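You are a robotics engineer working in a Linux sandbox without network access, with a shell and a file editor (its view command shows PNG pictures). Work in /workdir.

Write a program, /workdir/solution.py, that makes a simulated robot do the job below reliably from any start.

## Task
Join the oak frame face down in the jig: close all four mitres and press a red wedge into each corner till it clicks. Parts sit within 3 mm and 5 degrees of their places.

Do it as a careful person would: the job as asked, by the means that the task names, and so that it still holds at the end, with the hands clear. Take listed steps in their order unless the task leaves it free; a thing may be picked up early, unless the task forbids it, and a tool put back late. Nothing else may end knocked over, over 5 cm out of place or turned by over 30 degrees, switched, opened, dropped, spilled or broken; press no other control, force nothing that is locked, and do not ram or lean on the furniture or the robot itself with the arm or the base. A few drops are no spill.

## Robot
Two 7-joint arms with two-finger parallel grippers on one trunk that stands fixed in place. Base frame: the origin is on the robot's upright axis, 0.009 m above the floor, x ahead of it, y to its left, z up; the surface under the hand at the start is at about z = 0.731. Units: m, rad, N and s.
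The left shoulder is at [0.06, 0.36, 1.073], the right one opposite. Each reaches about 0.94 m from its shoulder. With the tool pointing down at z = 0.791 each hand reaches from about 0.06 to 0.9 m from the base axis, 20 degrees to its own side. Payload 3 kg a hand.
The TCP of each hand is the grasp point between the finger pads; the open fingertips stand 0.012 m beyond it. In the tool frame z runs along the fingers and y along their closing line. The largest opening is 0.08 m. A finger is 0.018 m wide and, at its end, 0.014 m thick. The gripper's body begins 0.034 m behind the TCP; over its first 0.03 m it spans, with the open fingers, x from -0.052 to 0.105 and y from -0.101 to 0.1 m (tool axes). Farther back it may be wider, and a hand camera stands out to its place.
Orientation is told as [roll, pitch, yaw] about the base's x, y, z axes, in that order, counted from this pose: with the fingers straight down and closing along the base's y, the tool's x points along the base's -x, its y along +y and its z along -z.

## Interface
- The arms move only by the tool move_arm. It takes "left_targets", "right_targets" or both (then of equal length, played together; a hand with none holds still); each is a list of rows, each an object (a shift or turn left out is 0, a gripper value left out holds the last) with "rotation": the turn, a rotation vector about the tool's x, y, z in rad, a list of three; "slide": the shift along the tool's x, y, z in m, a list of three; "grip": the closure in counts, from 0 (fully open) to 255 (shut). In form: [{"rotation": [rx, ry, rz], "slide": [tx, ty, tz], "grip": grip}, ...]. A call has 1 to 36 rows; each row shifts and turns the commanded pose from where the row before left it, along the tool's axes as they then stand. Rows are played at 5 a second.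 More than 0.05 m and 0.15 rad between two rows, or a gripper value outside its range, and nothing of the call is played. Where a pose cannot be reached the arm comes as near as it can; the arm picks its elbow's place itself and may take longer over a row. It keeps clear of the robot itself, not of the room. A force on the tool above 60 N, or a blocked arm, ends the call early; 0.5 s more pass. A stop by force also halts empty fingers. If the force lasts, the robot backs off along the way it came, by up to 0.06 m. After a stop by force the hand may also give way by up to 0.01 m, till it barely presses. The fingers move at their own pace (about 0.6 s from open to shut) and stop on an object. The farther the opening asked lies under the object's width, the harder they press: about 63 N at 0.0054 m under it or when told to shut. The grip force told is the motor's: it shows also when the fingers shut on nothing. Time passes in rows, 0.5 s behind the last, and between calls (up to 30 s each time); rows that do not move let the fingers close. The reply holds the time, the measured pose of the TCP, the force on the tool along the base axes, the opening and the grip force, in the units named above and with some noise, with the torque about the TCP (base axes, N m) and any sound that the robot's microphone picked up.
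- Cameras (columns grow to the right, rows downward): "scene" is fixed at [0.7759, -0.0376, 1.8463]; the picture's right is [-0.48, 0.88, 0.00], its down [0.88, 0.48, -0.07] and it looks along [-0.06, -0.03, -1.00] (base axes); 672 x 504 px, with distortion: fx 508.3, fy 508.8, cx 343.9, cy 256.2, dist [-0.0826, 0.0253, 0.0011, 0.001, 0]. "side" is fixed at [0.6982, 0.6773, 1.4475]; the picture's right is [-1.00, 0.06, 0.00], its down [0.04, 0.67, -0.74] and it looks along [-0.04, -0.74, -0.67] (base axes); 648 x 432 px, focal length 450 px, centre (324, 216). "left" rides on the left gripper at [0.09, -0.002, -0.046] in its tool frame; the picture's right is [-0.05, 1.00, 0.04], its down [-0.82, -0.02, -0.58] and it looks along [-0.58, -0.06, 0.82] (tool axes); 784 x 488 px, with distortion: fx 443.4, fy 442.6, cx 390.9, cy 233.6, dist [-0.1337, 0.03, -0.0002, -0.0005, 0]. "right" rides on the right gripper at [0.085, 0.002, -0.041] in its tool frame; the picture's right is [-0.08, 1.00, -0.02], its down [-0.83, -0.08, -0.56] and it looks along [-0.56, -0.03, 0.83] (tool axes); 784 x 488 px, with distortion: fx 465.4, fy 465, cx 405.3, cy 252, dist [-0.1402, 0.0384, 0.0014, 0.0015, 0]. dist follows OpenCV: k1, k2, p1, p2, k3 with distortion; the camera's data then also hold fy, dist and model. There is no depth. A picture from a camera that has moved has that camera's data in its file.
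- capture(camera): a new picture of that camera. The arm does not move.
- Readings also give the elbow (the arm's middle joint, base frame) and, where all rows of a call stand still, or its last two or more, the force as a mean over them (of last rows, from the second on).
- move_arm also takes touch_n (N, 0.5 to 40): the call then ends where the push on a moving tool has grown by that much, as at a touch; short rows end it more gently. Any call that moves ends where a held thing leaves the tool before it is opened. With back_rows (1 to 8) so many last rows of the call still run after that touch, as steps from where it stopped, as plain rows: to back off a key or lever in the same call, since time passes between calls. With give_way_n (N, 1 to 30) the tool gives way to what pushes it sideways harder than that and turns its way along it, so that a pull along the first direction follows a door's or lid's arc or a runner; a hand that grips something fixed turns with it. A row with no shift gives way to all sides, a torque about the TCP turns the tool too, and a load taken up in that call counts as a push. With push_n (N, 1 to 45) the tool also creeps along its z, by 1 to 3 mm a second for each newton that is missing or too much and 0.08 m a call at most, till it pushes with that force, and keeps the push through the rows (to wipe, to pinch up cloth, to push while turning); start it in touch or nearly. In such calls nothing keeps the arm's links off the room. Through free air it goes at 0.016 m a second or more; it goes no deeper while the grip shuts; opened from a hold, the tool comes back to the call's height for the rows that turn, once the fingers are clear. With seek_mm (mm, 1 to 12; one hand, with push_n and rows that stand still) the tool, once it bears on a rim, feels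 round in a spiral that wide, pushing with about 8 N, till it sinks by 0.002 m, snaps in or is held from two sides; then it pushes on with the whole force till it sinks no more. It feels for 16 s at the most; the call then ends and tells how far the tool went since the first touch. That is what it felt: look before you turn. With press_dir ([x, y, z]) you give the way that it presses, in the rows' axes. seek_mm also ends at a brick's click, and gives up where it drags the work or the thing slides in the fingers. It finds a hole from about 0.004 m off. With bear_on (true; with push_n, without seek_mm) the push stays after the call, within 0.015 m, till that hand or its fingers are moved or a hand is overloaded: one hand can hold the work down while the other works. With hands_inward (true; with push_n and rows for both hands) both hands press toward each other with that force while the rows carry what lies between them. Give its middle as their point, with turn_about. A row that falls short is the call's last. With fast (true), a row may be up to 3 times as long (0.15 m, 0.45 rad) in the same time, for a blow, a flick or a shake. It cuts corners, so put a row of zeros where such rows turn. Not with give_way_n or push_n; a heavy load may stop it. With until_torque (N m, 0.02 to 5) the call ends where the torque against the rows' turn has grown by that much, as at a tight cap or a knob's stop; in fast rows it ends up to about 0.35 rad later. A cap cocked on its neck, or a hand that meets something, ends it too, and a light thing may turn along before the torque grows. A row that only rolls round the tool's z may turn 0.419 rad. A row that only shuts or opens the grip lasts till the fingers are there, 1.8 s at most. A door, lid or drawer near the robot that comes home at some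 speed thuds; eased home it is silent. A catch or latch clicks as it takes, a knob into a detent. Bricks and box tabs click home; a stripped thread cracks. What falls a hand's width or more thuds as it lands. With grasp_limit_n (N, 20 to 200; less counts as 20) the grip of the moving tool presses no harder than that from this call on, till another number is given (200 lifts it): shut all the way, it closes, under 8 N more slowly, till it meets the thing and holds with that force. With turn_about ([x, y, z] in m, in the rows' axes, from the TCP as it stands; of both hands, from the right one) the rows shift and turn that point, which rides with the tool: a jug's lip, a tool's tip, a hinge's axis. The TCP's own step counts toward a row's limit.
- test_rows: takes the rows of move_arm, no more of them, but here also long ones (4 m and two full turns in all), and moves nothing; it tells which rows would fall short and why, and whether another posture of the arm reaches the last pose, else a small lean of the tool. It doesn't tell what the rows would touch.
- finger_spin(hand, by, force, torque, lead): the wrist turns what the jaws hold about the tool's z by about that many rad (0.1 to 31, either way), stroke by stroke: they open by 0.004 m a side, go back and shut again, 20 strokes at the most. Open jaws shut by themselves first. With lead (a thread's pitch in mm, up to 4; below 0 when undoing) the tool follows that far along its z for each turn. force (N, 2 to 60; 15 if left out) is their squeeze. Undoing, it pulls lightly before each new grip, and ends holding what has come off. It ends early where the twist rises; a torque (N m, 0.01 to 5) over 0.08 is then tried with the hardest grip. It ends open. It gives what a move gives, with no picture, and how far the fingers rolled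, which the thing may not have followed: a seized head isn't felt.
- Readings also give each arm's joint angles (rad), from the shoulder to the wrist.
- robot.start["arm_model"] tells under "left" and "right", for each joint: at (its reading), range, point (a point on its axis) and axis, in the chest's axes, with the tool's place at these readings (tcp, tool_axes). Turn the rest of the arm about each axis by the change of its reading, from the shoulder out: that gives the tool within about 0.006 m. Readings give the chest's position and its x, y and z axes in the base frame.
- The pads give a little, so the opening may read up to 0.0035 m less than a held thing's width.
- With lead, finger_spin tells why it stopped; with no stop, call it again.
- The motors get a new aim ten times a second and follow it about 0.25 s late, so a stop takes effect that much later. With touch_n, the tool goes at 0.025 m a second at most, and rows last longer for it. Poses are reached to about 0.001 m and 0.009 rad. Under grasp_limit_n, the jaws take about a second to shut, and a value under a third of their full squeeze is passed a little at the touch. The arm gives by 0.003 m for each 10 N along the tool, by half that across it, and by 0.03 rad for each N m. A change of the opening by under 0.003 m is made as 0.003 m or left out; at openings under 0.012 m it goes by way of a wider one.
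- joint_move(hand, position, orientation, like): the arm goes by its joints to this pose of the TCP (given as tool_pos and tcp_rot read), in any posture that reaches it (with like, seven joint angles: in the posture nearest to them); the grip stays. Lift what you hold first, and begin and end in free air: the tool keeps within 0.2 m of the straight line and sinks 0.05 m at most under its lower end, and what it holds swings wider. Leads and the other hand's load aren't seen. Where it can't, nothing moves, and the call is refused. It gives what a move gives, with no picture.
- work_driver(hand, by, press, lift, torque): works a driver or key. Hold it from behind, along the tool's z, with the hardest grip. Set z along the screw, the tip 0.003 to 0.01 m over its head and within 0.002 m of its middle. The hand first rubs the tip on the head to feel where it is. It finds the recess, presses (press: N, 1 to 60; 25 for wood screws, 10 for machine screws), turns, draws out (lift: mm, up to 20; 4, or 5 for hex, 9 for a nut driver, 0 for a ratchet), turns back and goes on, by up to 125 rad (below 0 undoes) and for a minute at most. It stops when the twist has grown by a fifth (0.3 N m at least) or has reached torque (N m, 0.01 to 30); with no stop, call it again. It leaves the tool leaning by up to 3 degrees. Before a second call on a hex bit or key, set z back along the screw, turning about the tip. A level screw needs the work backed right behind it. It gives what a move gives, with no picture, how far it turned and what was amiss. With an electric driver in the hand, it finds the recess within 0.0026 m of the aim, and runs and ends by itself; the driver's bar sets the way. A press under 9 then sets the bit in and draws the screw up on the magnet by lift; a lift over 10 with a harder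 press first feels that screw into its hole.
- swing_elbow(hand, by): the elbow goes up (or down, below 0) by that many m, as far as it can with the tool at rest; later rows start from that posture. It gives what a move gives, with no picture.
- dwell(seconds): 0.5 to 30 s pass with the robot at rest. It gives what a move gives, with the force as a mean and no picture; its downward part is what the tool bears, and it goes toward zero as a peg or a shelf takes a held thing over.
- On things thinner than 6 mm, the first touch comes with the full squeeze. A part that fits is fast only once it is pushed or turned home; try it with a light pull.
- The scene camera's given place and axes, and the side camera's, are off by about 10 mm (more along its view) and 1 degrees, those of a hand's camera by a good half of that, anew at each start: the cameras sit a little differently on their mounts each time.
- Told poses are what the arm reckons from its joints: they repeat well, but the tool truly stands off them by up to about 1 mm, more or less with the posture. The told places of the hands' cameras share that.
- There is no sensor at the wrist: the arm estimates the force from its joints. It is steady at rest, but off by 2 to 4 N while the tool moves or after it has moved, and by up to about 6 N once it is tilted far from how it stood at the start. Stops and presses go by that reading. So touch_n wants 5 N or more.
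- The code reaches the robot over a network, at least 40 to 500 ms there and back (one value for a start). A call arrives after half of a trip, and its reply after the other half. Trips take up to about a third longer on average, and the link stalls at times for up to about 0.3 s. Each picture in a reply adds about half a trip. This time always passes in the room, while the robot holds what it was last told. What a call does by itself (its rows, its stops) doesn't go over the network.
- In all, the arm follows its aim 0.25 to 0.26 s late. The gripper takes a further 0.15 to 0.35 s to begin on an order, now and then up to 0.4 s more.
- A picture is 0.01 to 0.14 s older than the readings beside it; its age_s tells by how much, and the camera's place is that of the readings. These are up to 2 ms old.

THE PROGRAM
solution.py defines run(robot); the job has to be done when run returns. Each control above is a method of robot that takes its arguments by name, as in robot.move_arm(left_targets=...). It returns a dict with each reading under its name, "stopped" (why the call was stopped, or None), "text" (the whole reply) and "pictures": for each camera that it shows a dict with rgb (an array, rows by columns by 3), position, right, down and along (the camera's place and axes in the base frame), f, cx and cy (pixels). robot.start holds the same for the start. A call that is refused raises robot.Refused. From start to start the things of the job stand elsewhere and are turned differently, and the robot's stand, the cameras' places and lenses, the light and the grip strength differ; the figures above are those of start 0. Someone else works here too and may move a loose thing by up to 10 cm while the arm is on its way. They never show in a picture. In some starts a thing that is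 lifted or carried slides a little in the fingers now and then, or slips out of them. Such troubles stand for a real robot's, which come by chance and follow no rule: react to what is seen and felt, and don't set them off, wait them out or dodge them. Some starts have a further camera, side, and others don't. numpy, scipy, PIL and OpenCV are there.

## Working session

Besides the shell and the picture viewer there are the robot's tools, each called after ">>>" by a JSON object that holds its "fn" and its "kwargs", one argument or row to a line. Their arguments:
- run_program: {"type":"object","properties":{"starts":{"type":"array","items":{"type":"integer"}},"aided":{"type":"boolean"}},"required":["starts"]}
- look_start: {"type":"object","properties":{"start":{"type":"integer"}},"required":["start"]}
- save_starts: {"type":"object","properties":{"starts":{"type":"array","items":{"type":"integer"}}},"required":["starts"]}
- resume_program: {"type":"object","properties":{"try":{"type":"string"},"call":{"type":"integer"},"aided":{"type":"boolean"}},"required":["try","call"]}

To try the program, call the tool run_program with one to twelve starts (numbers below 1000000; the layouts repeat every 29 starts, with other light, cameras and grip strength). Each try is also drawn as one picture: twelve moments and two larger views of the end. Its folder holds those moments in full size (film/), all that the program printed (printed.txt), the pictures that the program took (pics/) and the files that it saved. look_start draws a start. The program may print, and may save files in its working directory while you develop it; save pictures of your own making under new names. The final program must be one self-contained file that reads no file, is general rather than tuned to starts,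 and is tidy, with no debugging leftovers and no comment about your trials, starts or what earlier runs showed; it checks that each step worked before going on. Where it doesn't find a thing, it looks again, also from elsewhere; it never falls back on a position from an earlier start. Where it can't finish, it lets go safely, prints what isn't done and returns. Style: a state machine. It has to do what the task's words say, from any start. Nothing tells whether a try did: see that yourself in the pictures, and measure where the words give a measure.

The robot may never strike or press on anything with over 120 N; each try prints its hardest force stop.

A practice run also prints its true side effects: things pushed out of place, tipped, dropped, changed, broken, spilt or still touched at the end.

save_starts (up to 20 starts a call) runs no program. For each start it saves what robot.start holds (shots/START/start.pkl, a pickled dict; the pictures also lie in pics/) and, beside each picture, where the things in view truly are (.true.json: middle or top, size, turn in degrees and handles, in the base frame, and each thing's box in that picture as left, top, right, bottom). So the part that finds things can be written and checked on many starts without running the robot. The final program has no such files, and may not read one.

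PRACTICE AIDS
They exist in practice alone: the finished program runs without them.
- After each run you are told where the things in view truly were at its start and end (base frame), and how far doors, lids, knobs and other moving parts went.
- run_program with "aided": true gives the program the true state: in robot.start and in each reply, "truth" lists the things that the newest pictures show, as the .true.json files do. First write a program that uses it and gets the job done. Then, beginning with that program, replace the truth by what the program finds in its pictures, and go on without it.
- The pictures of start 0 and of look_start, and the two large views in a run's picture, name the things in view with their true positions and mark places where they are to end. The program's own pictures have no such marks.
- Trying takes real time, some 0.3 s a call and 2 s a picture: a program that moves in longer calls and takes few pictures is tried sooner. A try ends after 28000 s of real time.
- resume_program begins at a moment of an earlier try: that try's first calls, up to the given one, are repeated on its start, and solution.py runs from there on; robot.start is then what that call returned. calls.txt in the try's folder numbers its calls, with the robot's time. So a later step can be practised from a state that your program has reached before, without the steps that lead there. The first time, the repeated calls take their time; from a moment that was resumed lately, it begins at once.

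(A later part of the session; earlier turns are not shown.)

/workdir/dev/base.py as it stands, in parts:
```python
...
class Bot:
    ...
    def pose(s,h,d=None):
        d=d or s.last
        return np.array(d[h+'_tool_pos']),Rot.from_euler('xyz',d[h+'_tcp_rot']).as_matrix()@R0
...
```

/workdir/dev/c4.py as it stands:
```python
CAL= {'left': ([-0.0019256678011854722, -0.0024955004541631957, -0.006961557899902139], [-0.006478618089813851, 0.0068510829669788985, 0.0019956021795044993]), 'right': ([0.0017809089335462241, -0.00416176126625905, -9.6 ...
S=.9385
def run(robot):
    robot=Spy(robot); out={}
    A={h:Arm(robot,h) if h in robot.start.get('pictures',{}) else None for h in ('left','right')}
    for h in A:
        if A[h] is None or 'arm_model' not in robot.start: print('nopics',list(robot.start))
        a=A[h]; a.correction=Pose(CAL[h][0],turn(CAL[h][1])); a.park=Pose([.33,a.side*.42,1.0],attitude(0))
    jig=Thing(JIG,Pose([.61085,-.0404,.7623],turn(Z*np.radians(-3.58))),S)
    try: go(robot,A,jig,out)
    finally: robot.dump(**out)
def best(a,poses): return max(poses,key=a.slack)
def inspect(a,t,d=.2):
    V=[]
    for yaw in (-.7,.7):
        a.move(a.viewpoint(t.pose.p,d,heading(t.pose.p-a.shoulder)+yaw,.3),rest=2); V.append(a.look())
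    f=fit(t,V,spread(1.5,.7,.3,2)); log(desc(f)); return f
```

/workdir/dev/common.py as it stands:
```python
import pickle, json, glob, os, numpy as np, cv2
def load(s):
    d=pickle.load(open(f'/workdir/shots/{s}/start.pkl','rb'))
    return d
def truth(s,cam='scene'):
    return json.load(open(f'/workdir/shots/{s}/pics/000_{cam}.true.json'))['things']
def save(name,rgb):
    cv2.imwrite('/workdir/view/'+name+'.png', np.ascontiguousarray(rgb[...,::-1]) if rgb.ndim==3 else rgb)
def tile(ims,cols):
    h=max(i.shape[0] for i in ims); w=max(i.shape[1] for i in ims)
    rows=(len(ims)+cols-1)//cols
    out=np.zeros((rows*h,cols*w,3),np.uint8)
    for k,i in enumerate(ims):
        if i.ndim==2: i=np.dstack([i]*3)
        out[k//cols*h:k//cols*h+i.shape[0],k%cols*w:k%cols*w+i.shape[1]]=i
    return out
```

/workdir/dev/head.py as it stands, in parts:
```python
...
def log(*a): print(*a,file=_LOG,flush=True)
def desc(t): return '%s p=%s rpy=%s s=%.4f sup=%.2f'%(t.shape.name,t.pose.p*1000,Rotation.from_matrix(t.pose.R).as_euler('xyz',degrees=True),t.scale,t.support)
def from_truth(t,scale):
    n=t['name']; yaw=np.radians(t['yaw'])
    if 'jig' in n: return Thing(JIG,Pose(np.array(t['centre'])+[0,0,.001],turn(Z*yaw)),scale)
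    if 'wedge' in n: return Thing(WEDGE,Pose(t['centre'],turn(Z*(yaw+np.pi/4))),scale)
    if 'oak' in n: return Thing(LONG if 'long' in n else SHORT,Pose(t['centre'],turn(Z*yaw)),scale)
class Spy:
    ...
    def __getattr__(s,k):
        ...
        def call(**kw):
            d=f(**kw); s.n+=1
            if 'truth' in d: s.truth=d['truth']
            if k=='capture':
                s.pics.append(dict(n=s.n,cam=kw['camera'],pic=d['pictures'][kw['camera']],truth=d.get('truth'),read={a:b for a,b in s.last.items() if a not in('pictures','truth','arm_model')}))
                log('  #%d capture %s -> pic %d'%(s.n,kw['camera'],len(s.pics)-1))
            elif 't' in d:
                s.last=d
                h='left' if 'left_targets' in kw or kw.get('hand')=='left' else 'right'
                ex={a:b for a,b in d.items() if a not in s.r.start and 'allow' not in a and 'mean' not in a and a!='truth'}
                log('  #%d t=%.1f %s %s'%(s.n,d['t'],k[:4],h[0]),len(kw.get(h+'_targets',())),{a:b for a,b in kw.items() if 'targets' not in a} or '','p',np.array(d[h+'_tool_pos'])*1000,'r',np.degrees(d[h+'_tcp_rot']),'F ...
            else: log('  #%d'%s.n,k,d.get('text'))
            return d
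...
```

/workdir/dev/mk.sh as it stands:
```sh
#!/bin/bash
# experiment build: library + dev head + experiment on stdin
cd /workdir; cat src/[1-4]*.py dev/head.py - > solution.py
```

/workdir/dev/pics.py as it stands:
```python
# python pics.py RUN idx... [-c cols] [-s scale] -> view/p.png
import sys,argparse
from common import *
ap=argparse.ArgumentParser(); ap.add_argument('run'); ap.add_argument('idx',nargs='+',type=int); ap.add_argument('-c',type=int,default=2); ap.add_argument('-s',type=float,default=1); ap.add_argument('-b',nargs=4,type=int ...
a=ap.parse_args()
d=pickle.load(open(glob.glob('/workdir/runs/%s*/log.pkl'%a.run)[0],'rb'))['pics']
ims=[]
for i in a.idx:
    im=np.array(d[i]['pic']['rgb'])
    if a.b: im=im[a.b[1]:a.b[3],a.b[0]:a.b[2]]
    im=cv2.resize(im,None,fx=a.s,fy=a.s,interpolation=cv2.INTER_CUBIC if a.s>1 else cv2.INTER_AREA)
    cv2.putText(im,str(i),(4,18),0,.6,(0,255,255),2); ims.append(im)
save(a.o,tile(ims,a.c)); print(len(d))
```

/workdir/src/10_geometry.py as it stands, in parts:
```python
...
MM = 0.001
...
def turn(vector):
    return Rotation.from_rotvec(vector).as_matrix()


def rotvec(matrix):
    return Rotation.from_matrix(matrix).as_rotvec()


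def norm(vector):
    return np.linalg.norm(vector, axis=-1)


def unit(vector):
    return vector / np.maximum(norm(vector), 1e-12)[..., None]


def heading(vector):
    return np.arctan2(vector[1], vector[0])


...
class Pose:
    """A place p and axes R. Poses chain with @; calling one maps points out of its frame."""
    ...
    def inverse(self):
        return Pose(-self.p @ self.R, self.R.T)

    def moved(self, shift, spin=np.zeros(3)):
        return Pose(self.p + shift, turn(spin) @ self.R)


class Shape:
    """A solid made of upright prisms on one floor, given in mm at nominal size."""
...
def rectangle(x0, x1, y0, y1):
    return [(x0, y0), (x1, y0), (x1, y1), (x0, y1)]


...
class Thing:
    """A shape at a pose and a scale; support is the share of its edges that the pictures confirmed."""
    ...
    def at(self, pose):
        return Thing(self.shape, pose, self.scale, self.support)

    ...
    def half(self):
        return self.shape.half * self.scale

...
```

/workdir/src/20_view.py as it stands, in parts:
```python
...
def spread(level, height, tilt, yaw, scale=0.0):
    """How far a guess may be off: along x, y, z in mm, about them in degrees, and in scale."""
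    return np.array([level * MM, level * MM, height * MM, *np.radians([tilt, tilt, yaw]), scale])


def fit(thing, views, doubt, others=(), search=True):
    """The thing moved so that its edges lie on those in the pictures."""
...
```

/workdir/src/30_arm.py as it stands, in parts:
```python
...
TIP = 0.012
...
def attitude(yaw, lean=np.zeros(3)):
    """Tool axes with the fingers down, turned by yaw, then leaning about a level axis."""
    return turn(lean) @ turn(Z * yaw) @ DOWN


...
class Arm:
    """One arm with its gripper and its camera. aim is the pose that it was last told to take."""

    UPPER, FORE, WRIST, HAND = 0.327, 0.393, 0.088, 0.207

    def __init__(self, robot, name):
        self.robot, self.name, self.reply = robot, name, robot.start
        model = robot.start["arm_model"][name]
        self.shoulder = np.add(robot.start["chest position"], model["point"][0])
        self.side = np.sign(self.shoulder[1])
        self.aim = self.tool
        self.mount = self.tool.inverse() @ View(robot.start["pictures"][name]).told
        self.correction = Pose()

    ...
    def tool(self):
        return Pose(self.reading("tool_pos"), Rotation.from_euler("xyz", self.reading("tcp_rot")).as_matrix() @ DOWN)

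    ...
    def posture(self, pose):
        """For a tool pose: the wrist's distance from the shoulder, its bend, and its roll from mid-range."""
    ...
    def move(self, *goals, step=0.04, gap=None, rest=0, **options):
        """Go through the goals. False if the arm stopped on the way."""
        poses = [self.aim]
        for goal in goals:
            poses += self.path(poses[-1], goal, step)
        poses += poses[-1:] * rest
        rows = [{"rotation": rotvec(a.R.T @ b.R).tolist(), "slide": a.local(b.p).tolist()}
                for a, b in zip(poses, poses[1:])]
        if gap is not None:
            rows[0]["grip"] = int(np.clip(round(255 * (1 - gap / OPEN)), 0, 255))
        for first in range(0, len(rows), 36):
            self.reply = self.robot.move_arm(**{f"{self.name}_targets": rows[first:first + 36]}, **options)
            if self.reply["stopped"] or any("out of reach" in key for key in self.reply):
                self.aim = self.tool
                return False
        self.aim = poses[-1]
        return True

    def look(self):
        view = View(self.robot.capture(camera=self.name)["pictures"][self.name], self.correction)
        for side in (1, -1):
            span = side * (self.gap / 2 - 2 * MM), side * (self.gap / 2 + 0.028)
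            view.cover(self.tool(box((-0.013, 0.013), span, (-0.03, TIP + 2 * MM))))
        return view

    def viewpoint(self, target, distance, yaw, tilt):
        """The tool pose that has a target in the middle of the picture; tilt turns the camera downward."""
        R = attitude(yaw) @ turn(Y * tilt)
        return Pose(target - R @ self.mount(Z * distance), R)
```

View /workdir/view/p.png

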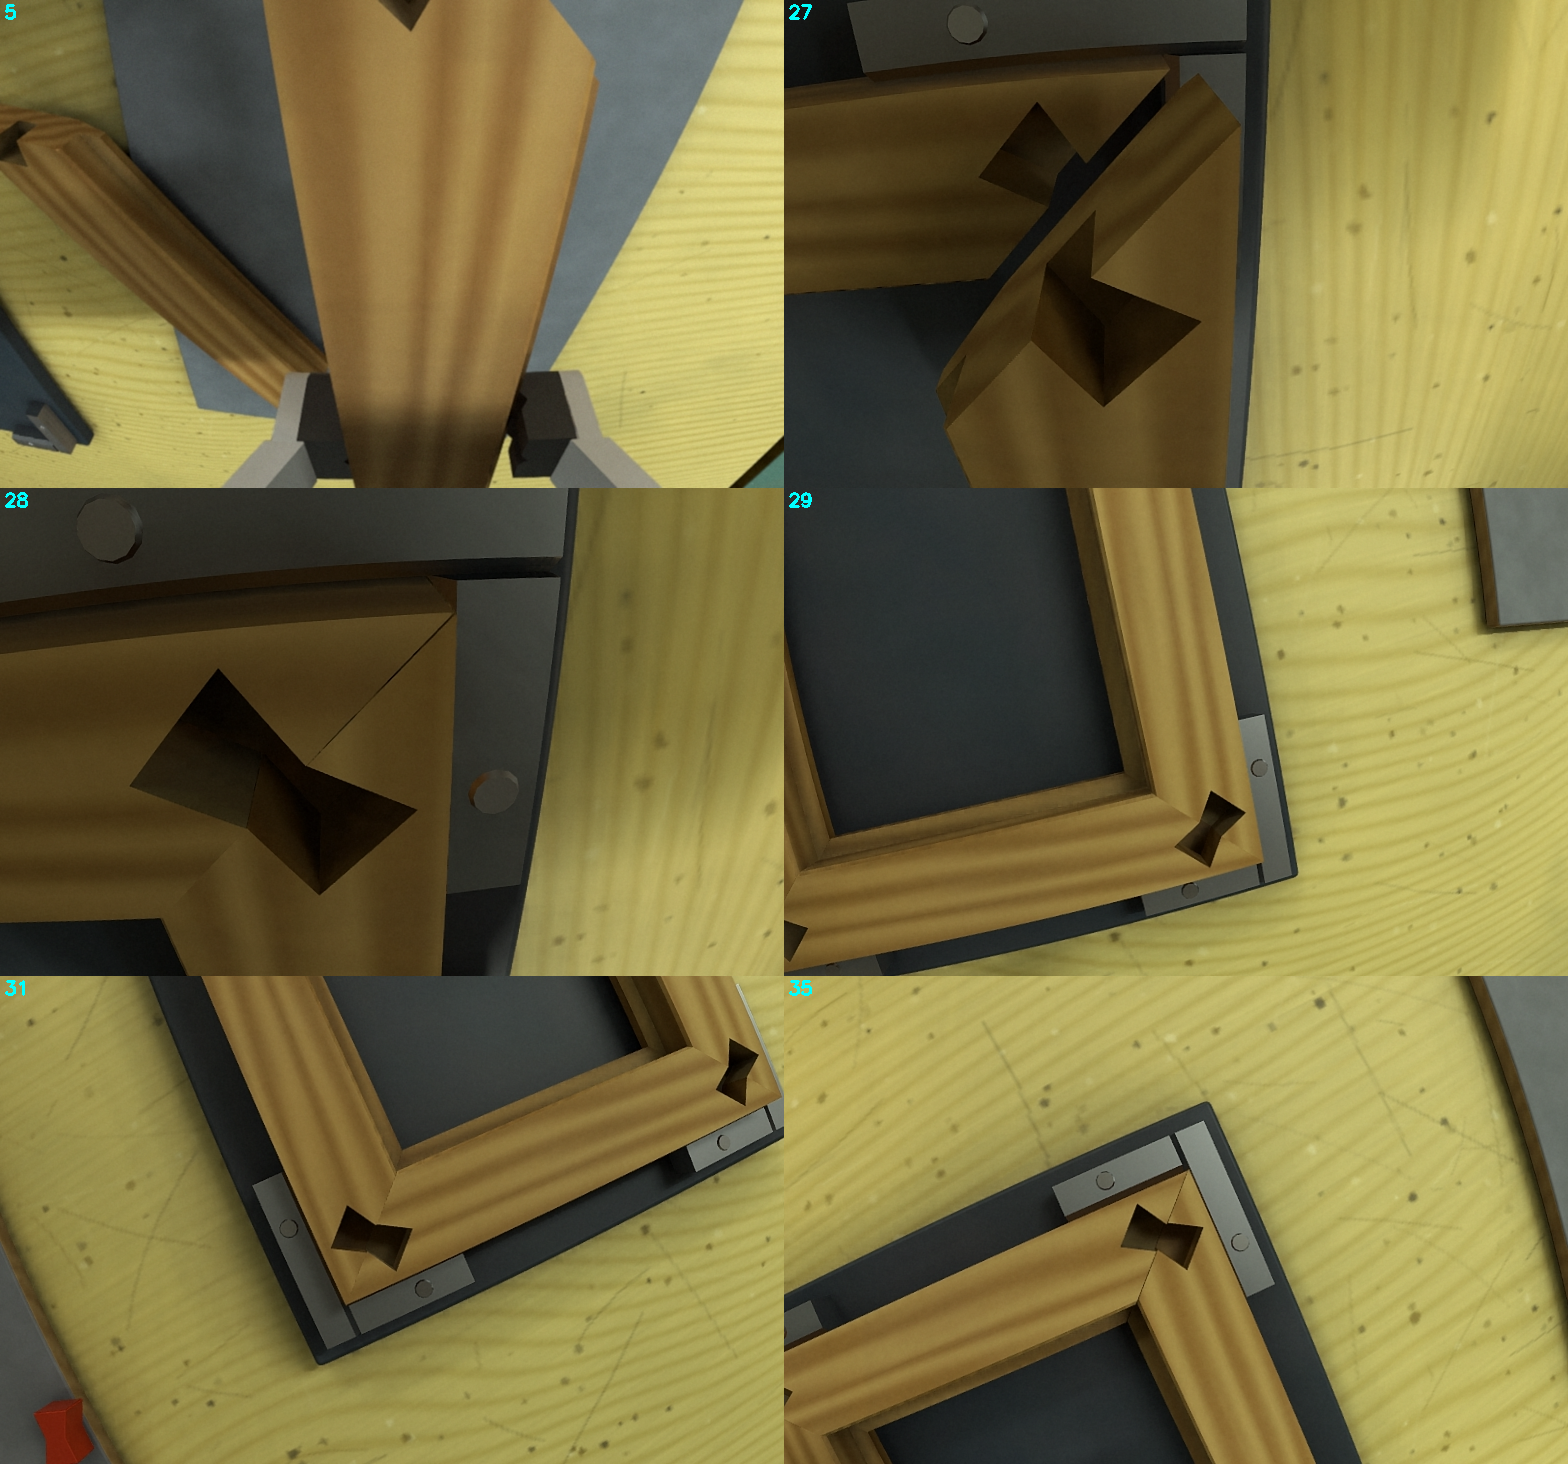

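```bash
cd /workdir && python - <<'E'
s=open('src/30_arm.py').read()
s=s.replace('''        self.aim = self.tool
        self.mount''','''        self.aim, self.aim_doubt = self.tool, self.LANDING / 4
        self.mount''')
s=s.replace('''0.088, 0.207
''','''0.088, 0.207
    LANDING = np.diag([0.4 * MM] * 3 + [0.004] * 3) ** 2
''')
s=s.replace('''            if self.reply["stopped"] or any("out of reach" in key for key in self.reply):
                self.aim = self.tool
                return False
        self.aim = poses[-1]
        return True
''','''            if self.reply["stopped"] or any("out of reach" in key for key in self.reply):
                self.aim, self.aim_doubt = self.tool, self.LANDING
                return False
        if options.keys() & {"push_n", "give_way_n"}:
            self.aim, self.aim_doubt = self.tool, self.LANDING * [100, 100, 100, 4, 4, 4]
        else:
            self.track_aim(poses[-1])
        return True

    def track_aim(self, aim):
        """Rows are relative, so the aim is known only by reckoning; each landing refines it (Kalman filter)."""
        travel, self.aim = aim.p - self.aim.p, aim
        if norm(travel) > 3 * MM:
            carry = np.eye(6)
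            carry[:3, 3:] = np.cross(travel, np.eye(3))
            doubt = carry @ self.aim_doubt @ carry.T + np.diag([1, 1, 1, 0, 0, 0]) * (0.002 * norm(travel)) ** 2
            gain = doubt @ np.linalg.inv(doubt + self.LANDING)
            change = gain @ np.append(self.tool.p - aim.p, rotvec(self.tool.R @ aim.R.T))
            self.aim, self.aim_doubt = aim.moved(change[:3], change[3:]), doubt - gain @ doubt
''')
open('src/30_arm.py','w').write(s)
s=open('dev/c4.py').read()
s=s.replace('''    robot=Spy(robot); out={}
''','''    robot=Spy(robot); out={}
    if robot.start.get('t',1)>0:
        print(list(robot.start))
        st=pickle.load(open('/workdir/shots/4/start.pkl','rb')); robot.start=st; robot.r.start=st
''').replace("a=A[h];","a=A[h]; a.reply=robot.dwell(seconds=.5); a.aim=a.tool; a.aim_doubt=a.LANDING;")
open('dev/c4.py','w').write(s)
E
cat > dev/e_w1.py <<'E'
POCKET=Shape('pocket',-1,[(rectangle(-16,-10.2,-12,12),0),(rectangle(10.2,16,-12,12),0),([(-10.2,6.7),(0,4.25),(10.2,6.7),(10.2,12),(-10.2,12)],0),([(-10.2,-6.7),(0,-4.25),(10.2,-6.7),(10.2,-12),(-10.2,-12)],0)],1)
_o=np.array([(10.2,-6.7),(10.2,6.7),(0,4.25),(-10.2,6.7),(-10.2,-6.7),(0,-4.25)])*MM
POCKET.points=np.array([[*(a+(b-a)*t),0] for a,b in zip(_o,np.roll(_o,-1,0)) for t in np.linspace(.15,.85,6)])
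POCKET.tangents=np.array([[*unit(b-a),0] for a,b in zip(_o,np.roll(_o,-1,0)) for t in np.linspace(.15,.85,6)])
POCKET.outward=POCKET.points*0+Z
def pocket(jig,sx,sy): return Thing(POCKET,jig.pose@Pose(np.array([95*sx,70*sy,22])*MM*S,turn(Z*heading([sx,-sy]))),S)
def take(a,w,across=False,up=.0065):
    w=inspect(a,w,.14)
    w=w.at(Pose(w.pose.p,turn(Z*heading(w.pose.R[:,0]))))
    g=max([Pose([0,0,-w.half[2]+up+TIP],attitude(y+(0 if across else np.pi/2))) for y in (0,np.pi)],key=lambda g:-abs(a.posture(w.pose@g)[2]))
    P=w.pose@g
    a.move(P.moved(Z*.03),gap=.032); a.move(P.moved(Z*.01)); a.move(P,rest=1)
    a.move(a.aim,gap=0,rest=2)
    g=w.pose.inverse()@a.tool
    a.move(P.moved(Z*.06),step=.02,rest=2); v=a.look()
    held=fit(w.at(a.tool@g.inverse()),[v],spread(1,.5,1,1)); log('held',desc(held.at(a.tool.inverse()@held.pose)),g.inverse().p*1000)
    c=g.inverse().p; c[1]=0
    return c
def over(a,k,c,across=False):
    R=min([attitude(heading(k.pose.R[:,0])+y+(0 if across else np.pi/2)) for y in (0,np.pi)],key=lambda R:abs(a.posture(Pose(k.pose.p,R))[2]))
    return Pose(k.pose.p+Z*.0064*S-R@c,R)
E
(cat dev/c4.py dev/e_w1.py; cat <<'E'
def go(robot,A,jig,out):
    a=A['right']; a.move(a.aim.moved(Z*.1),a.park)
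    robot.capture(camera='scene')
    W=[from_truth(t,S) for t in robot.truth if 'wedge' in t['name']]
    for n,(w,(sx,sy)) in enumerate(zip(W,((1,1),(1,-1),(-1,-1),(-1,1)))):
        log('=== wedge',n)
        k=inspect(a,pocket(jig,sx,sy),.14); log('nominal',desc(pocket(jig,sx,sy)))
        c=take(a,w,n==3)
        Q=over(a,k,c,n==3); log('contact at',Q.p*1000)
        Q=Q.moved(k.pose.R@[[0,0,0],[0,.001,0],[.001,0,0],[0,0,0]][n])
        a.move(Q.moved(Z*.05),Q.moved(Z*.015)); a.move(Q.moved(Z*.008)); a.move(Q.moved(Z*.002),rest=2); a.look()
        a.move(Q.moved(-Z*.005),step=.002,touch_n=6); a.look()
        if a.tool.p[2]>Q.p[2]-.001:
            a.move(a.aim,rest=3,push_n=12,seek_mm=3); log(a.reply['text']); a.look()
        a.move(a.aim,gap=.03,rest=1); a.look()
        a.move(a.aim.moved(Z*.025)); a.move(a.aim,gap=0,rest=2); a.look()
        P=Pose(k.pose.p+Z*TIP,Q.R); log('flush at',P.p*1000)
        a.move(P.moved(Z*.016)); a.move(P.moved(-Z*.002),step=.002,touch_n=5)
        for f in (10,20,30,45):
            a.move(a.aim,rest=8,push_n=f)
        a.move(P.moved(Z*.03),rest=2,gap=.06); a.look()
E
) | dev/mk.sh
```

```text
(no output)
```

>>> {"fn": "resume_program", "kwargs": {
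  "try": "008_start4",
  "call": 87,
  "aided": true
}}

```text
start 4: the program ran to its end; ended at 326 s after 136 calls; force stops 0; side effects: the hand isn't clear of key side2; picture: runs/009_start4/film.png
truly, at the start (base frame, m): frame jig middle [0.611, -0.04, 0.761], turned -4.0 degrees; long oak side middle [0.515, 0.294, 0.769], turned 1.0 degrees; short oak side middle [0.698, -0.287, 0.769], turned -171.0 degrees; long oak side middle [0.557, 0.203, 0.769], turned 29.0 degrees; short oak side middle [0.753, -0.391, 0.769], turned 6.0 degrees; red corner wedge middle [0.555, -0.223, 0.765], turned 153.0 degrees; red corner wedge middle [0.707, -0.234, 0.765], turned -64.0 degrees; red corner wedge middle [0.56, -0.354, 0.765], turned -142.0 degrees; red corner wedge middle [0.541, -0.444, 0.765], turned -137.0 degrees; long side board middle [0.555, 0.277, 0.754], turned -98.0 degrees; short side board middle [0.658, -0.342, 0.754], turned -92.0 degrees
truly, at the end (base frame, m): frame jig middle [0.611, -0.039, 0.761], turned -4.0 degrees; long oak side middle [0.607, -0.102, 0.772], turned -3.0 degrees; short oak side middle [0.698, -0.044, 0.772], turned 86.0 degrees; long oak side middle [0.615, 0.023, 0.772], turned 177.0 degrees; short oak side middle [0.525, -0.034, 0.772], turned -94.0 degrees; red corner wedge middle [0.705, 0.021, 0.777], turned 86.0 degrees; red corner wedge middle [0.696, -0.11, 0.777], turned -4.0 degrees; red corner wedge middle [0.628, -0.346, 0.765], turned -146.0 degrees; red corner wedge middle [0.526, 0.032, 0.777], turned 177.0 degrees; long side board middle [0.555, 0.277, 0.754], turned -98.0 degrees; short side board middle [0.658, -0.342, 0.754], turned -92.0 degrees
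['stopped', 'text', 't', 'left_tool_pos', 'left_tcp_rot', 'left_contact_force', 'left_mean force', 'left_ft_torque', 'left_finger_gap', 'left_finger_force', 'left_joint angles', 'left_elbow', 'right_tool_pos', 'right_tcp_rot', 'right_contact_force', 'right_mean force', 'right_ft_torque', 'right_finger_gap', 'right_finger_force', 'right_joint angles', 'right_elbow', "right joints allow a turn about the tool's z of", 'chest position', 'chest axes', 'truth', 'pictures', 'arm_model']
```

```bash
cd /workdir && grep -v -E "^(left_|right_|chest|t:|right joints)" runs/009_start4/log.txt | sed 's/stopped in row/STOP/; s/(right hand): the force on the tool changed by as much as.*it touches something//; s/ r \[[^]]*\]//; s/ T \[[^]]*\]//' | cut -c1-330
```

```text
  #1 t=136.9 dwel r 0 {'seconds': 0.5} p [567.4  66.3 844. ] F [-0.28, -0.1, 0.04] gap 46.2 0N  
  #2 t=138.0 dwel r 0 {'seconds': 0.5} p [567.4  66.3 843.9] F [-0.27, -0.09, 0.02] gap 46.2 0N  
  #3 t=141.9 move r 17  p [ 331.9 -420.8  998.9] F [0.7, 0.5, -1.2] gap 46.2 0N  
  #4 capture scene -> pic 0
=== wedge 0
  #5 t=146.2 move r 18  p [731.  -11.1 857.1] F [1.3, 0.3, -0.6] gap 46.2 0N  {'right hand out of reach, approached as far as the arm can': 'row 16 (row 16: the arm is stretched; short by 0.013 m and 0.0 rad)'}
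  #6 capture right -> pic 1
  #7 t=147.4 move r 15  p [729.6  -5.2 857.8] F [0.4, 1.3, -2.1] gap 46.2 0N  {'right hand out of reach, approached as far as the arm can': 'row 2 (row 2: the arm is stretched; short by 0.004 m and 0.052 rad)'}
  #8 capture right -> pic 2
pocket p=[703.5   19.88 783.21] rpy=[ -0.    -0.01 -48.8 ] s=0.9385 sup=0.59
nominal pocket p=[703.94  19.6  782.95] rpy=[  0.     0.   -48.58] s=0.9385 sup=0.00
  #9 t=150.3 move r 10  p [ 584.5 -253.3  836.3] F [0.4, 0.65, -1.17] gap 46.2 0N  
  #10 capture right -> pic 3
  #11 t=154.0 move r 15  p [ 589.7 -199.   835.7] F [-0.09, 0.59, -0.74] gap 46.2 0N  
  #12 capture right -> pic 4
wedge p=[ 555.23 -223.15  764.65] rpy=[   0.04    0.2  -162.62] s=0.9385 sup=0.70
  #13 t=156.4 move r 9  p [ 555.1 -222.7  807.2] F [1.2, 0.2, -0.6] gap 32.2 0N  
  #14 t=157.2 move r 1  p [ 556.1 -222.8  787.5] F [-1.0, 0.3, 0.6] gap 32.2 0N  
  #15 t=158.2 move r 2  p [ 555.1 -222.7  777.3] F [-0.8, 1.0, -1.2] gap 32.2 0N  
  #16 t=159.7 move r 3  p [ 555.1 -222.8  777.3] F [-0.71, 1.01, -1.18] gap 17.5 36N  
  #17 t=161.3 move r 5  p [ 554.8 -223.3  837.1] F [-0.23, 0.0, -0.22] gap 17.5 35N  
  #18 capture right -> pic 5
held wedge p=[ 0.41 -0.04 12.65] rpy=[-179.83   -0.11   90.  ] s=0.9385 sup=0.00 [ 0.41 -0.04 12.65]
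contact at [703.81  20.16 801.87]
  #19 t=164.0 move r 10  p [704.1  20.6 816.3] F [0.6, 0.4, -1.3] gap 17.5 35N  
  #20 t=164.8 move r 1  p [703.9  20.6 809.3] F [-1.0, 0.1, -1.7] gap 17.5 35N  
  #21 t=165.9 move r 3  p [704.2  20.2 803.8] F [-0.72, -0.49, -1.58] gap 17.5 35N  
  #22 capture right -> pic 6
  #23 t=167.4 move r 4 {'touch_n': 6} p [704.3  20.  797.2] F [-1.6, 0.3, -1.7] gap 17.5 35N  
  #24 capture right -> pic 7
  #25 t=168.9 move r 2  p [704.4  20.  797.2] F [-1.6, 0.39, -1.62] gap 29.7 0N  
  #26 capture right -> pic 8
  #27 t=169.9 move r 1  p [703.8  19.6 821.6] F [1.5, 0.3, 0.2] gap 29.7 0N  
  #28 t=171.4 move r 3  p [703.9  19.6 821.5] F [1.49, 0.32, -0.06] gap 0.0 28N  
  #29 capture right -> pic 9
flush at [703.5   19.88 795.21]
  #30 t=172.3 move r 1  p [703.3  19.9 810.8] F [1.3, 0.6, -2.0] gap 0.0 27N  
  #31 t=174.9 move r 9 {'touch_n': 5} p [704.   20.1 795.5] F [-1.2, -0.1, -1.8] gap 0.0 27N STOP 9 (right hand): the force on the tool changed by as much as was asked; the commanded pose now lies on the row's line, as far along as the tool got {'heard': 'snap', 'stopped in row 9 (right hand)': "the force on the tool changed by 
  #32 t=177.2 move r 9 {'push_n': 10} p [704.   20.2 795. ] F [-2.04, -1.21, 9.21] gap 0.0 27N  
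  #33 t=179.6 move r 9 {'push_n': 20} p [704.   20.2 795. ] F [-6.02, -3.81, 19.04] gap 0.0 28N  
  #34 t=182.0 move r 9 {'push_n': 30} p [704.1  20.3 795. ] F [-10.65, -6.79, 29.34] gap 0.0 28N  
  #35 t=184.3 move r 9 {'push_n': 45} p [704.2  20.3 795. ] F [-17.34, -11.05, 43.64] gap 0.0 27N  
  #36 t=185.5 move r 3  p [702.8  19.2 798.6] F [0.41, 0.55, -1.32] gap 60.2 0N  
  #37 capture right -> pic 10
=== wedge 1
  #38 t=188.5 move r 12  p [ 728.5 -138.1  853.8] F [-0.41, 0.06, -0.52] gap 60.2 0N  
  #39 capture right -> pic 11
  #40 t=192.2 move r 15  p [728.7 -83.8 854.7] F [0.86, -0.07, -0.88] gap 60.2 0N  
  #41 capture right -> pic 12
pocket p=[ 696.06 -111.47  782.84] rpy=[-0.01 -0.05 41.24] s=0.9385 sup=0.84
nominal pocket p=[ 695.73 -111.53  782.95] rpy=[ 0.    0.   41.42] s=0.9385 sup=0.00
  #42 t=196.2 move r 17  p [ 734.  -267.   836.4] F [0.88, 0.8, 0.5] gap 60.2 0N  
  #43 capture right -> pic 13
  #44 t=199.9 move r 15  p [ 744.4 -212.   836.4] F [-0.7, 1.08, -1.3] gap 60.2 0N  
  #45 capture right -> pic 14
wedge p=[ 706.61 -234.11  764.14] rpy=[  0.14  -0.04 -18.95] s=0.9385 sup=0.77
  #46 t=201.6 move r 5  p [ 706.6 -234.   807.9] F [-0.3, 0.0, 0.1] gap 32.2 0N  
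  #47 t=202.3 move r 1  p [ 706.3 -233.9  786.5] F [-0.9, 0.7, -1.9] gap 32.2 0N  
  #48 t=203.3 move r 2  p [ 706.4 -234.3  776.1] F [1.0, 0.1, -0.5] gap 32.2 0N  
  #49 t=205.0 move r 3  p [ 706.4 -234.1  776.1] F [1.14, 0.0, -0.46] gap 17.8 35N  
  #50 t=206.7 move r 6  p [ 706.5 -234.3  836.6] F [0.39, 0.76, -0.89] gap 17.8 35N  
  #51 capture right -> pic 15
held wedge p=[-0.07 -0.2  11.96] rpy=[-179.94   -0.    -89.95] s=0.9385 sup=0.00 [-0.07 -0.2  11.96]
contact at [ 696.11 -111.53  800.81]
  #52 t=209.2 move r 9  p [ 695.6 -110.3  816. ] F [0.2, 0.6, -0.2] gap 17.8 35N  
  #53 t=209.9 move r 1  p [ 695.8 -110.8  808.7] F [-0.1, 0.2, -0.4] gap 17.8 35N  
  #54 t=211.1 move r 3  p [ 695.6 -110.8  802.6] F [0.85, 0.13, -1.56] gap 17.8 35N  
  #55 capture right -> pic 16
  #56 t=212.6 move r 4 {'touch_n': 6} p [ 695.4 -110.8  796.1] F [-0.2, -0.3, -0.6] gap 17.8 35N  
  #57 capture right -> pic 17
  #58 t=214.0 move r 2  p [ 695.4 -110.8  796. ] F [-0.21, -0.29, -0.59] gap 29.7 0N  
  #59 capture right -> pic 18
  #60 t=214.9 move r 1  p [ 695.1 -110.9  820.5] F [-1.2, 0.2, -1.4] gap 29.7 0N  
  #61 t=216.5 move r 3  p [ 695.2 -110.8  821.4] F [-1.43, 0.2, -0.77] gap 0.0 27N  
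  #62 capture right -> pic 19
flush at [ 696.06 -111.47  794.84]
  #63 t=217.3 move r 1  p [ 696.1 -111.6  811. ] F [1.0, -0.4, -1.0] gap 0.0 27N  
  #64 t=220.1 move r 10 {'touch_n': 5} p [ 695.8 -111.6  796.1] F [-0.8, 0.2, 0.2] gap 0.0 27N STOP 10 (right hand): the force on the tool changed by as much as was asked; the commanded pose now lies on the row's line, as far along as the tool got {'stopped in row 10 (right hand)': "the force on the tool changed by as much as wa
  #65 t=222.4 move r 9 {'push_n': 10} p [ 696.6 -111.5  795.1] F [-2.74, -0.93, 9.3] gap 0.0 27N  {'heard': 'snap'}
  #66 t=224.8 move r 9 {'push_n': 20} p [ 696.9 -111.4  795.1] F [-3.99, -1.52, 19.01] gap 0.0 27N  
  #67 t=227.2 move r 9 {'push_n': 30} p [ 697.6 -111.1  795. ] F [-8.3, -3.21, 29.34] gap 0.0 27N  
  #68 t=229.5 move r 9 {'push_n': 45} p [ 697.9 -110.9  794.9] F [-15.31, -6.65, 44.18] gap 0.0 28N  
  #69 t=230.7 move r 3  p [ 694.  -112.2  801.2] F [0.12, -0.58, -1.56] gap 59.5 0N  
  #70 capture right -> pic 20
=== wedge 2
  #71 t=235.7 move r 22  p [ 554.6 -121.7  854.6] F [-0.53, 1.15, -0.73] gap 59.5 0N  
  #72 capture right -> pic 21
  #73 t=239.4 move r 15  p [545.9 -68.7 854.5] F [0.81, 1.46, -0.4] gap 59.5 0N  
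  #74 capture right -> pic 22
pocket p=[ 517.65 -100.03  782.48] rpy=[ -0.04   0.02 132.41] s=0.9385 sup=0.81
nominal pocket p=[ 517.76 -100.4   782.95] rpy=[  0.     0.   131.42] s=0.9385 sup=0.00
  #75 t=244.0 move r 20  p [ 580.4 -391.2  835.7] F [-1.15, 0.06, -1.16] gap 59.5 0N  
  #76 capture right -> pic 23
  #77 t=247.7 move r 15  p [ 600.6 -339.3  836.9] F [0.49, 0.24, -0.58] gap 59.5 0N  
  #78 capture right -> pic 24
wedge p=[ 560.47 -354.05  764.13] rpy=[  0.29  -0.16 -97.26] s=0.9385 sup=0.76
  #79 t=250.1 move r 9  p [ 561.1 -353.8  807.1] F [-0.6, 0.6, -2.1] gap 31.5 0N  
  #80 t=250.9 move r 1  p [ 560.4 -353.6  786.8] F [-1.0, 0.8, 0.1] gap 31.5 0N  
  #81 t=251.9 move r 2  p [ 560.4 -353.7  776.3] F [1.4, -0.9, -0.9] gap 31.5 0N  
  #82 t=253.4 move r 3  p [ 560.4 -353.7  776.2] F [1.52, -0.9, -0.85] gap 0.0 27N  
  #83 t=255.2 move r 6  p [ 560.2 -353.7  836.5] F [0.94, 0.22, -1.27] gap 0.0 27N  
  #84 capture right -> pic 25
held wedge p=[-0.14 -0.3  12.07] rpy=[-179.89   -0.17  -90.13] s=0.9385 sup=0.00 [-0.14 -0.3  12.07]
contact at [ 517.54 -100.12  800.55]
  #85 t=257.6 move r 8  p [517.  -98.9 815.3] F [-0.8, 0.8, -0.6] gap 0.0 27N  
  #86 t=258.4 move r 1  p [517.3 -99.3 809.7] F [-0.3, -0.5, -2.2] gap 0.0 27N  
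  #87 t=259.5 move r 3  p [516.6 -99.6 802.1] F [0.26, 0.47, -1.02] gap 0.0 27N  
  #88 capture right -> pic 26
  #89 t=261.0 move r 4 {'touch_n': 6} p [516.5 -99.6 795.7] F [0.2, 0.8, 0.2] gap 0.0 27N  
  #90 capture right -> pic 27
  #91 t=262.4 move r 2  p [516.5 -99.6 795.7] F [0.21, 0.79, 0.24] gap 30.1 0N  
  #92 capture right -> pic 28
  #93 t=263.3 move r 1  p [516.1 -99.4 820.5] F [-0.5, 0.2, -2.6] gap 30.1 0N  
  #94 t=264.8 move r 3  p [517.1 -99.6 820.7] F [0.75, 0.41, -1.6] gap 0.0 27N  
  #95 capture right -> pic 29
flush at [ 517.65 -100.03  794.48]
  #96 t=265.7 move r 1  p [ 517.1 -100.7  810.3] F [0.2, 1.2, -1.3] gap 0.0 28N  
  #97 t=268.3 move r 9 {'touch_n': 5} p [ 517.4 -100.4  795.2] F [0.9, -1.5, -1.6] gap 0.0 26N STOP 9 (right hand): the force on the tool changed by as much as was asked; the commanded pose now lies on the row's line, as far along as the tool got {'stopped in row 9 (right hand)': "the force on the tool changed by as much as was 
  #98 t=270.7 move r 9 {'push_n': 10} p [ 517.5 -100.3  794.9] F [-4.18, -2.86, 9.52] gap 0.0 27N  
  #99 t=273.0 move r 9 {'push_n': 20} p [ 517.6 -100.3  794.9] F [-7.49, -4.89, 19.6] gap 0.0 27N  
  #100 t=275.4 move r 9 {'push_n': 30} p [ 517.6 -100.3  794.9] F [-10.73, -6.92, 29.61] gap 0.0 27N  
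  #101 t=277.8 move r 9 {'push_n': 45} p [ 517.7 -100.2  794.9] F [-15.33, -9.76, 44.3] gap 0.0 27N  
  #102 t=278.9 move r 3  p [ 517.3 -100.1  806.2] F [-0.98, -0.07, -0.54] gap 59.8 0N  
  #103 capture right -> pic 30
=== wedge 3
  #104 t=281.6 move r 10  p [566.2  15.3 854.2] F [0.31, 0.65, -0.37] gap 59.8 0N  
  #105 capture right -> pic 31
  #106 t=285.2 move r 15  p [547.2  67.6 855. ] F [-0.09, 0.81, -1.31] gap 59.8 0N  
  #107 capture right -> pic 32
pocket p=[526.1   31.49 782.44] rpy=[   0.      0.1  -138.73] s=0.9385 sup=0.79
nominal pocket p=[525.97  30.73 782.95] rpy=[   0.      0.   -138.58] s=0.9385 sup=0.00
  #108 t=290.5 move r 23  p [ 554.1 -484.9  835.9] F [0.95, 0.44, -0.79] gap 59.8 0N  
  #109 capture right -> pic 33
  #110 t=294.1 move r 15  p [ 583.2 -436.7  836.6] F [0.95, 0.18, -0.66] gap 59.8 0N  
  #111 capture right -> pic 34
wedge p=[ 541.49 -444.21  763.52] rpy=[  0.13  -0.1  -92.4 ] s=0.9385 sup=0.67
  #112 t=296.8 move r 10  p [ 541.5 -444.3  806.1] F [-0.1, 0.7, -0.7] gap 31.8 0N  
  #113 t=297.6 move r 1  p [ 541.7 -444.2  786.4] F [-0.1, 0.6, -1.5] gap 31.8 0N  
  #114 t=298.5 move r 2  p [ 541.6 -444.3  775.7] F [-0.7, 0.2, -1.3] gap 31.8 0N  
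  #115 t=300.1 move r 3  p [ 541.6 -444.2  775.7] F [-0.64, 0.24, -1.37] gap 11.2 35N  
  #116 t=301.8 move r 6  p [ 541.3 -444.2  835.5] F [-0.76, 0.11, -1.18] gap 10.9 35N  
  #117 capture right -> pic 35
held wedge p=[-0.01  0.11 12.18] rpy=[-180.     -0.11   -0.22] s=0.9385 sup=0.00 [-0.01  0.11 12.18]
contact at [526.09  31.48 800.62]
  #118 t=305.2 move r 13  p [526.   32.  815.3] F [0.7, 0.7, -0.8] gap 10.9 35N  
  #119 t=306.0 move r 1  p [526.   31.5 809.3] F [-0.2, 0.6, -1.0] gap 10.9 35N  
  #120 t=307.1 move r 3  p [526.1  31.7 802.8] F [1.5, -0.49, -1.29] gap 10.9 35N  
  #121 capture right -> pic 36
  #122 t=308.6 move r 4 {'touch_n': 6} p [526.   31.2 795.5] F [1.3, -0.2, -0.6] gap 10.9 35N  
  #123 capture right -> pic 37
  #124 t=310.0 move r 2  p [526.   31.1 795.6] F [0.07, -0.27, -0.93] gap 30.1 0N  
  #125 capture right -> pic 38
  #126 t=310.9 move r 1  p [526.5  30.6 820. ] F [0.2, -0.5, -1.2] gap 30.1 0N  
  #127 t=312.4 move r 3  p [526.4  31.  820.4] F [-0.48, 0.17, -0.94] gap 0.0 27N  
  #128 capture right -> pic 39
flush at [526.1   31.49 794.44]
  #129 t=313.3 move r 1  p [525.5  31.6 810.3] F [0.2, 0.9, -0.9] gap 0.0 27N  
  #130 t=315.7 move r 9 {'touch_n': 5} p [526.   31.6 796.1] F [-0.3, 0.6, 1.3] gap 0.0 27N STOP 9 (right hand): the force on the tool changed by as much as was asked; the commanded pose now lies on the row's line, as far along as the tool got {'stopped in row 9 (right hand)': "the force on the tool changed by as much as was ask
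  #131 t=318.1 move r 9 {'push_n': 10} p [526.3  31.8 795.1] F [-3.33, -1.45, 9.05] gap 0.0 27N  {'heard': 'snap'}
  #132 t=320.4 move r 9 {'push_n': 20} p [526.4  31.9 795.1] F [-6.83, -4.54, 19.42] gap 0.0 27N  
  #133 t=322.8 move r 9 {'push_n': 30} p [526.4  31.9 795.1] F [-10.2, -7.62, 29.51] gap 0.0 27N  
  #134 t=325.1 move r 9 {'push_n': 45} p [526.5  32.  795.1] F [-14.57, -11.06, 43.87] gap 0.0 27N  
  #135 t=326.3 move r 3  p [526.1  31.3 803.4] F [0.05, 0.29, -1.06] gap 59.8 0N  
  #136 capture right -> pic 40
```

```bash
cd /workdir/dev; python pics.py 009 24 25 6 8 10 40 -c 3 -s .66; sed -n 1,200p ../runs/009_start4/calls.txt | tail -40 | cut -c1-200 | head -14
```

```text
41
161 239.4 s capture
162 244.0 s move_arm
163 244.1 s capture
164 247.7 s move_arm
165 247.7 s capture
166 250.1 s move_arm
167 250.9 s move_arm
168 251.9 s move_arm
169 253.4 s move_arm
170 255.2 s move_arm
171 255.2 s capture
172 257.6 s move_arm
173 258.4 s move_arm
174 259.5 s move_arm
```

View /workdir/view/p.png

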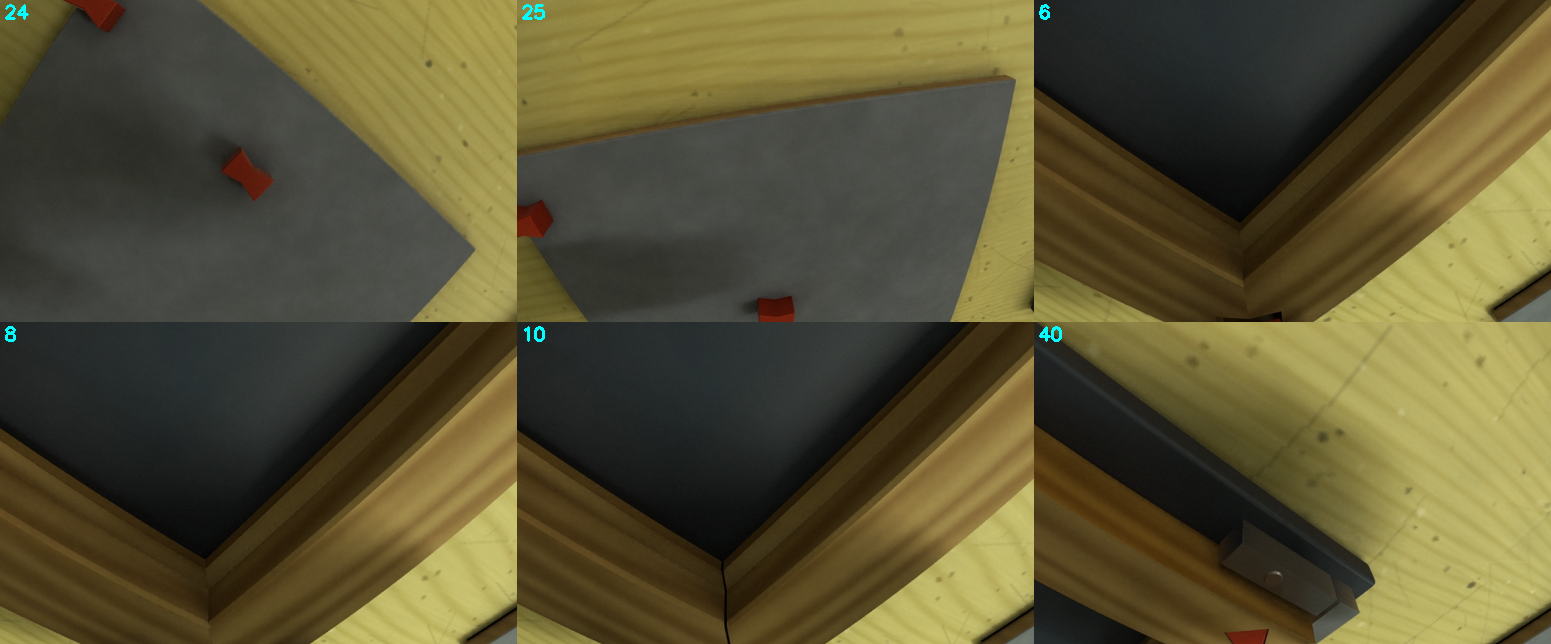

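View /workdir/runs/009_start4/film.png

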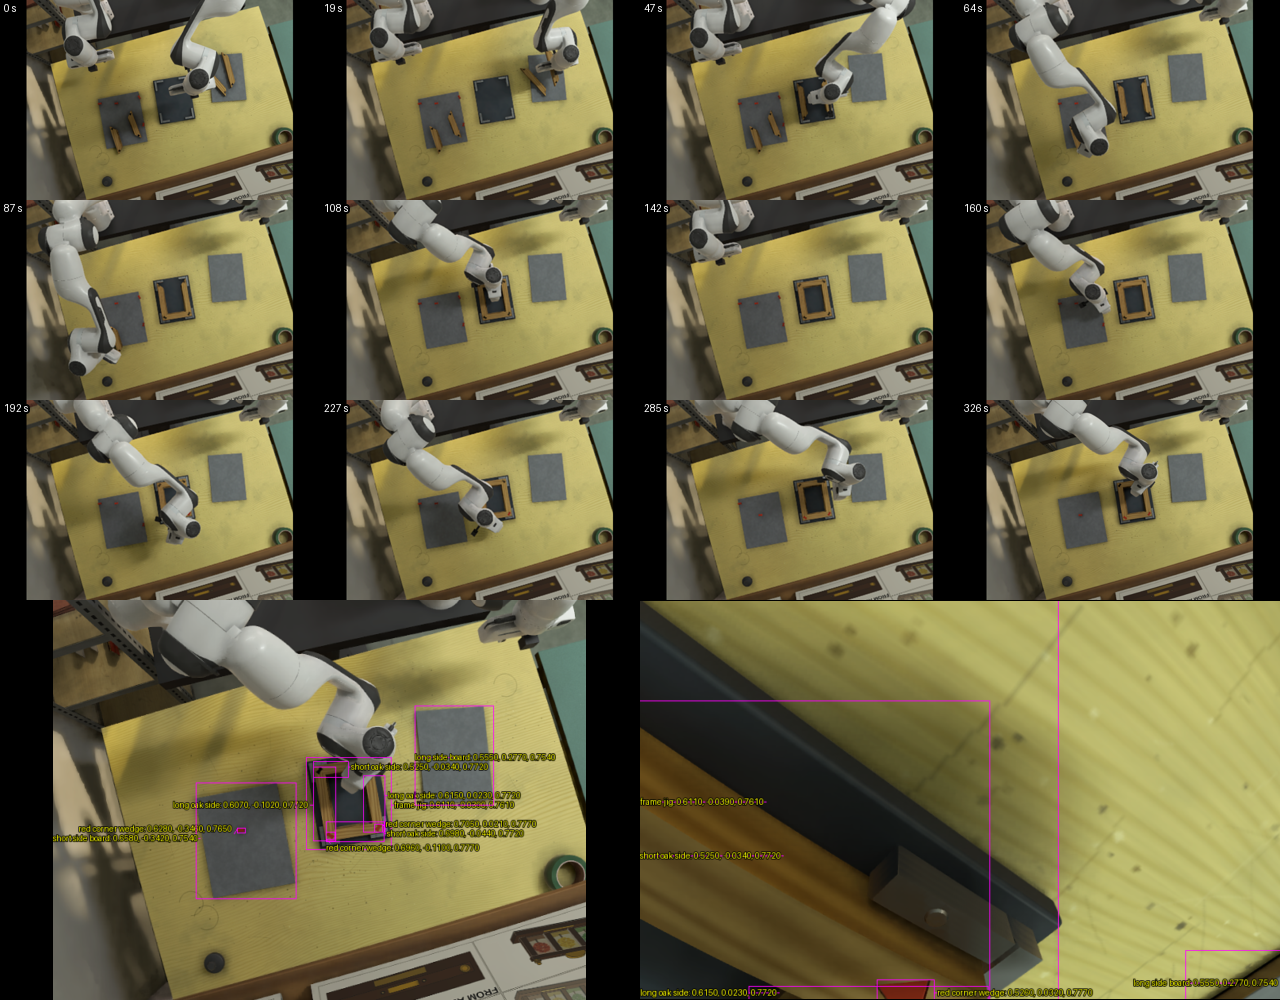

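```bash
cd /workdir && sed -i '/robot.start.get(.t.,1)/,+2d' dev/c4.py && sed -i 's/a.reply=robot.dwell(seconds=.5); a.aim=a.tool; //' dev/c4.py && python - <<'E'
s=open('dev/head.py').read()
s=s.replace("""and a!='truth'}""","""and a!='truth' and 'stopped' not in a}""").replace("d['stopped'] or ''","(d['stopped'] or '').replace('the force on the tool changed by as much as was asked; the commanded pose now lies on the row\\'s line, as far along as the tool got','TOUCH')")
s=s.replace("if a not in s.r.start and","if (a not in s.r.start or a=='heard') and")
open('dev/head.py','w').write(s)
E
(cat dev/c4.py; cat <<'E'
def go(robot,A,jig,out):
    for a in A.values(): a.move(a.park)
    zt=.7492
    a=A['right']; b=A['left']
    p=np.array([.4,-.08,zt])
    a.move(Pose(p+Z*.12,attitude(0)),gap=.02)
    b.move(b.viewpoint(p+Z*.15,.25,-np.pi/2,-.95),rest=2); b.look()
    a.move(Pose(p+Z*.12,attitude(np.pi/2)),rest=2); b.look()
    b.move(b.park)
    print('mount',a.mount.p*1000,b.mount.p*1000)
    for yaw,ax,angs,gap in ((np.pi/2,Y,(0,10,20,25,30,35,40,45,50,55,60),.02),(np.pi/2,Y,(-10,-20,-25,-30,-35,-40),.02),(0,X,(10,20,25,30,35),.0),(0,X,(10,20,30),.05)):
        for ang in angs:
            R=attitude(yaw)@turn(ax*np.radians(ang))
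            if ax is Y and ang>0: R=attitude(-np.pi/2+.3)@turn(ax*np.radians(ang))
            q=p+([-.03,0,0])
            a.move(Pose(q+Z*.075,a.aim.R)); a.move(Pose(q+Z*.075,R),gap=gap)
            a.move(Pose(q,R),touch_n=6)
            print(ax,ang,gap,'%.1f'%((a.tool.p[2]-zt)*1000),np.round(np.degrees(np.arccos(-a.tool.R[2,2])),1),end=' | ')
    a.move(Pose(p+Z*.075,a.aim.R)); a.move(Pose(p+Z*.02,attitude(0)),gap=0)
    a.move(Pose(p,attitude(0)),touch_n=6)
    a.move(a.aim,rest=8,push_n=20); log(a.reply['text'])
    a.reply=robot.dwell(seconds=2)
    a.move(a.aim,rest=2)
    for i in range(5): robot.move_arm(right_targets=[{'slide':[0,0,-.003]},{},{}])
    a.reply=robot.dwell(seconds=1); a.aim=a.tool
    for f in (10,20,35):
        a.move(a.aim.moved(-Z*.03),touch_n=f); a.reply=robot.dwell(seconds=1)
        a.move(a.aim.moved(Z*.01))
E
) | dev/mk.sh
```

```text
(no output)
```

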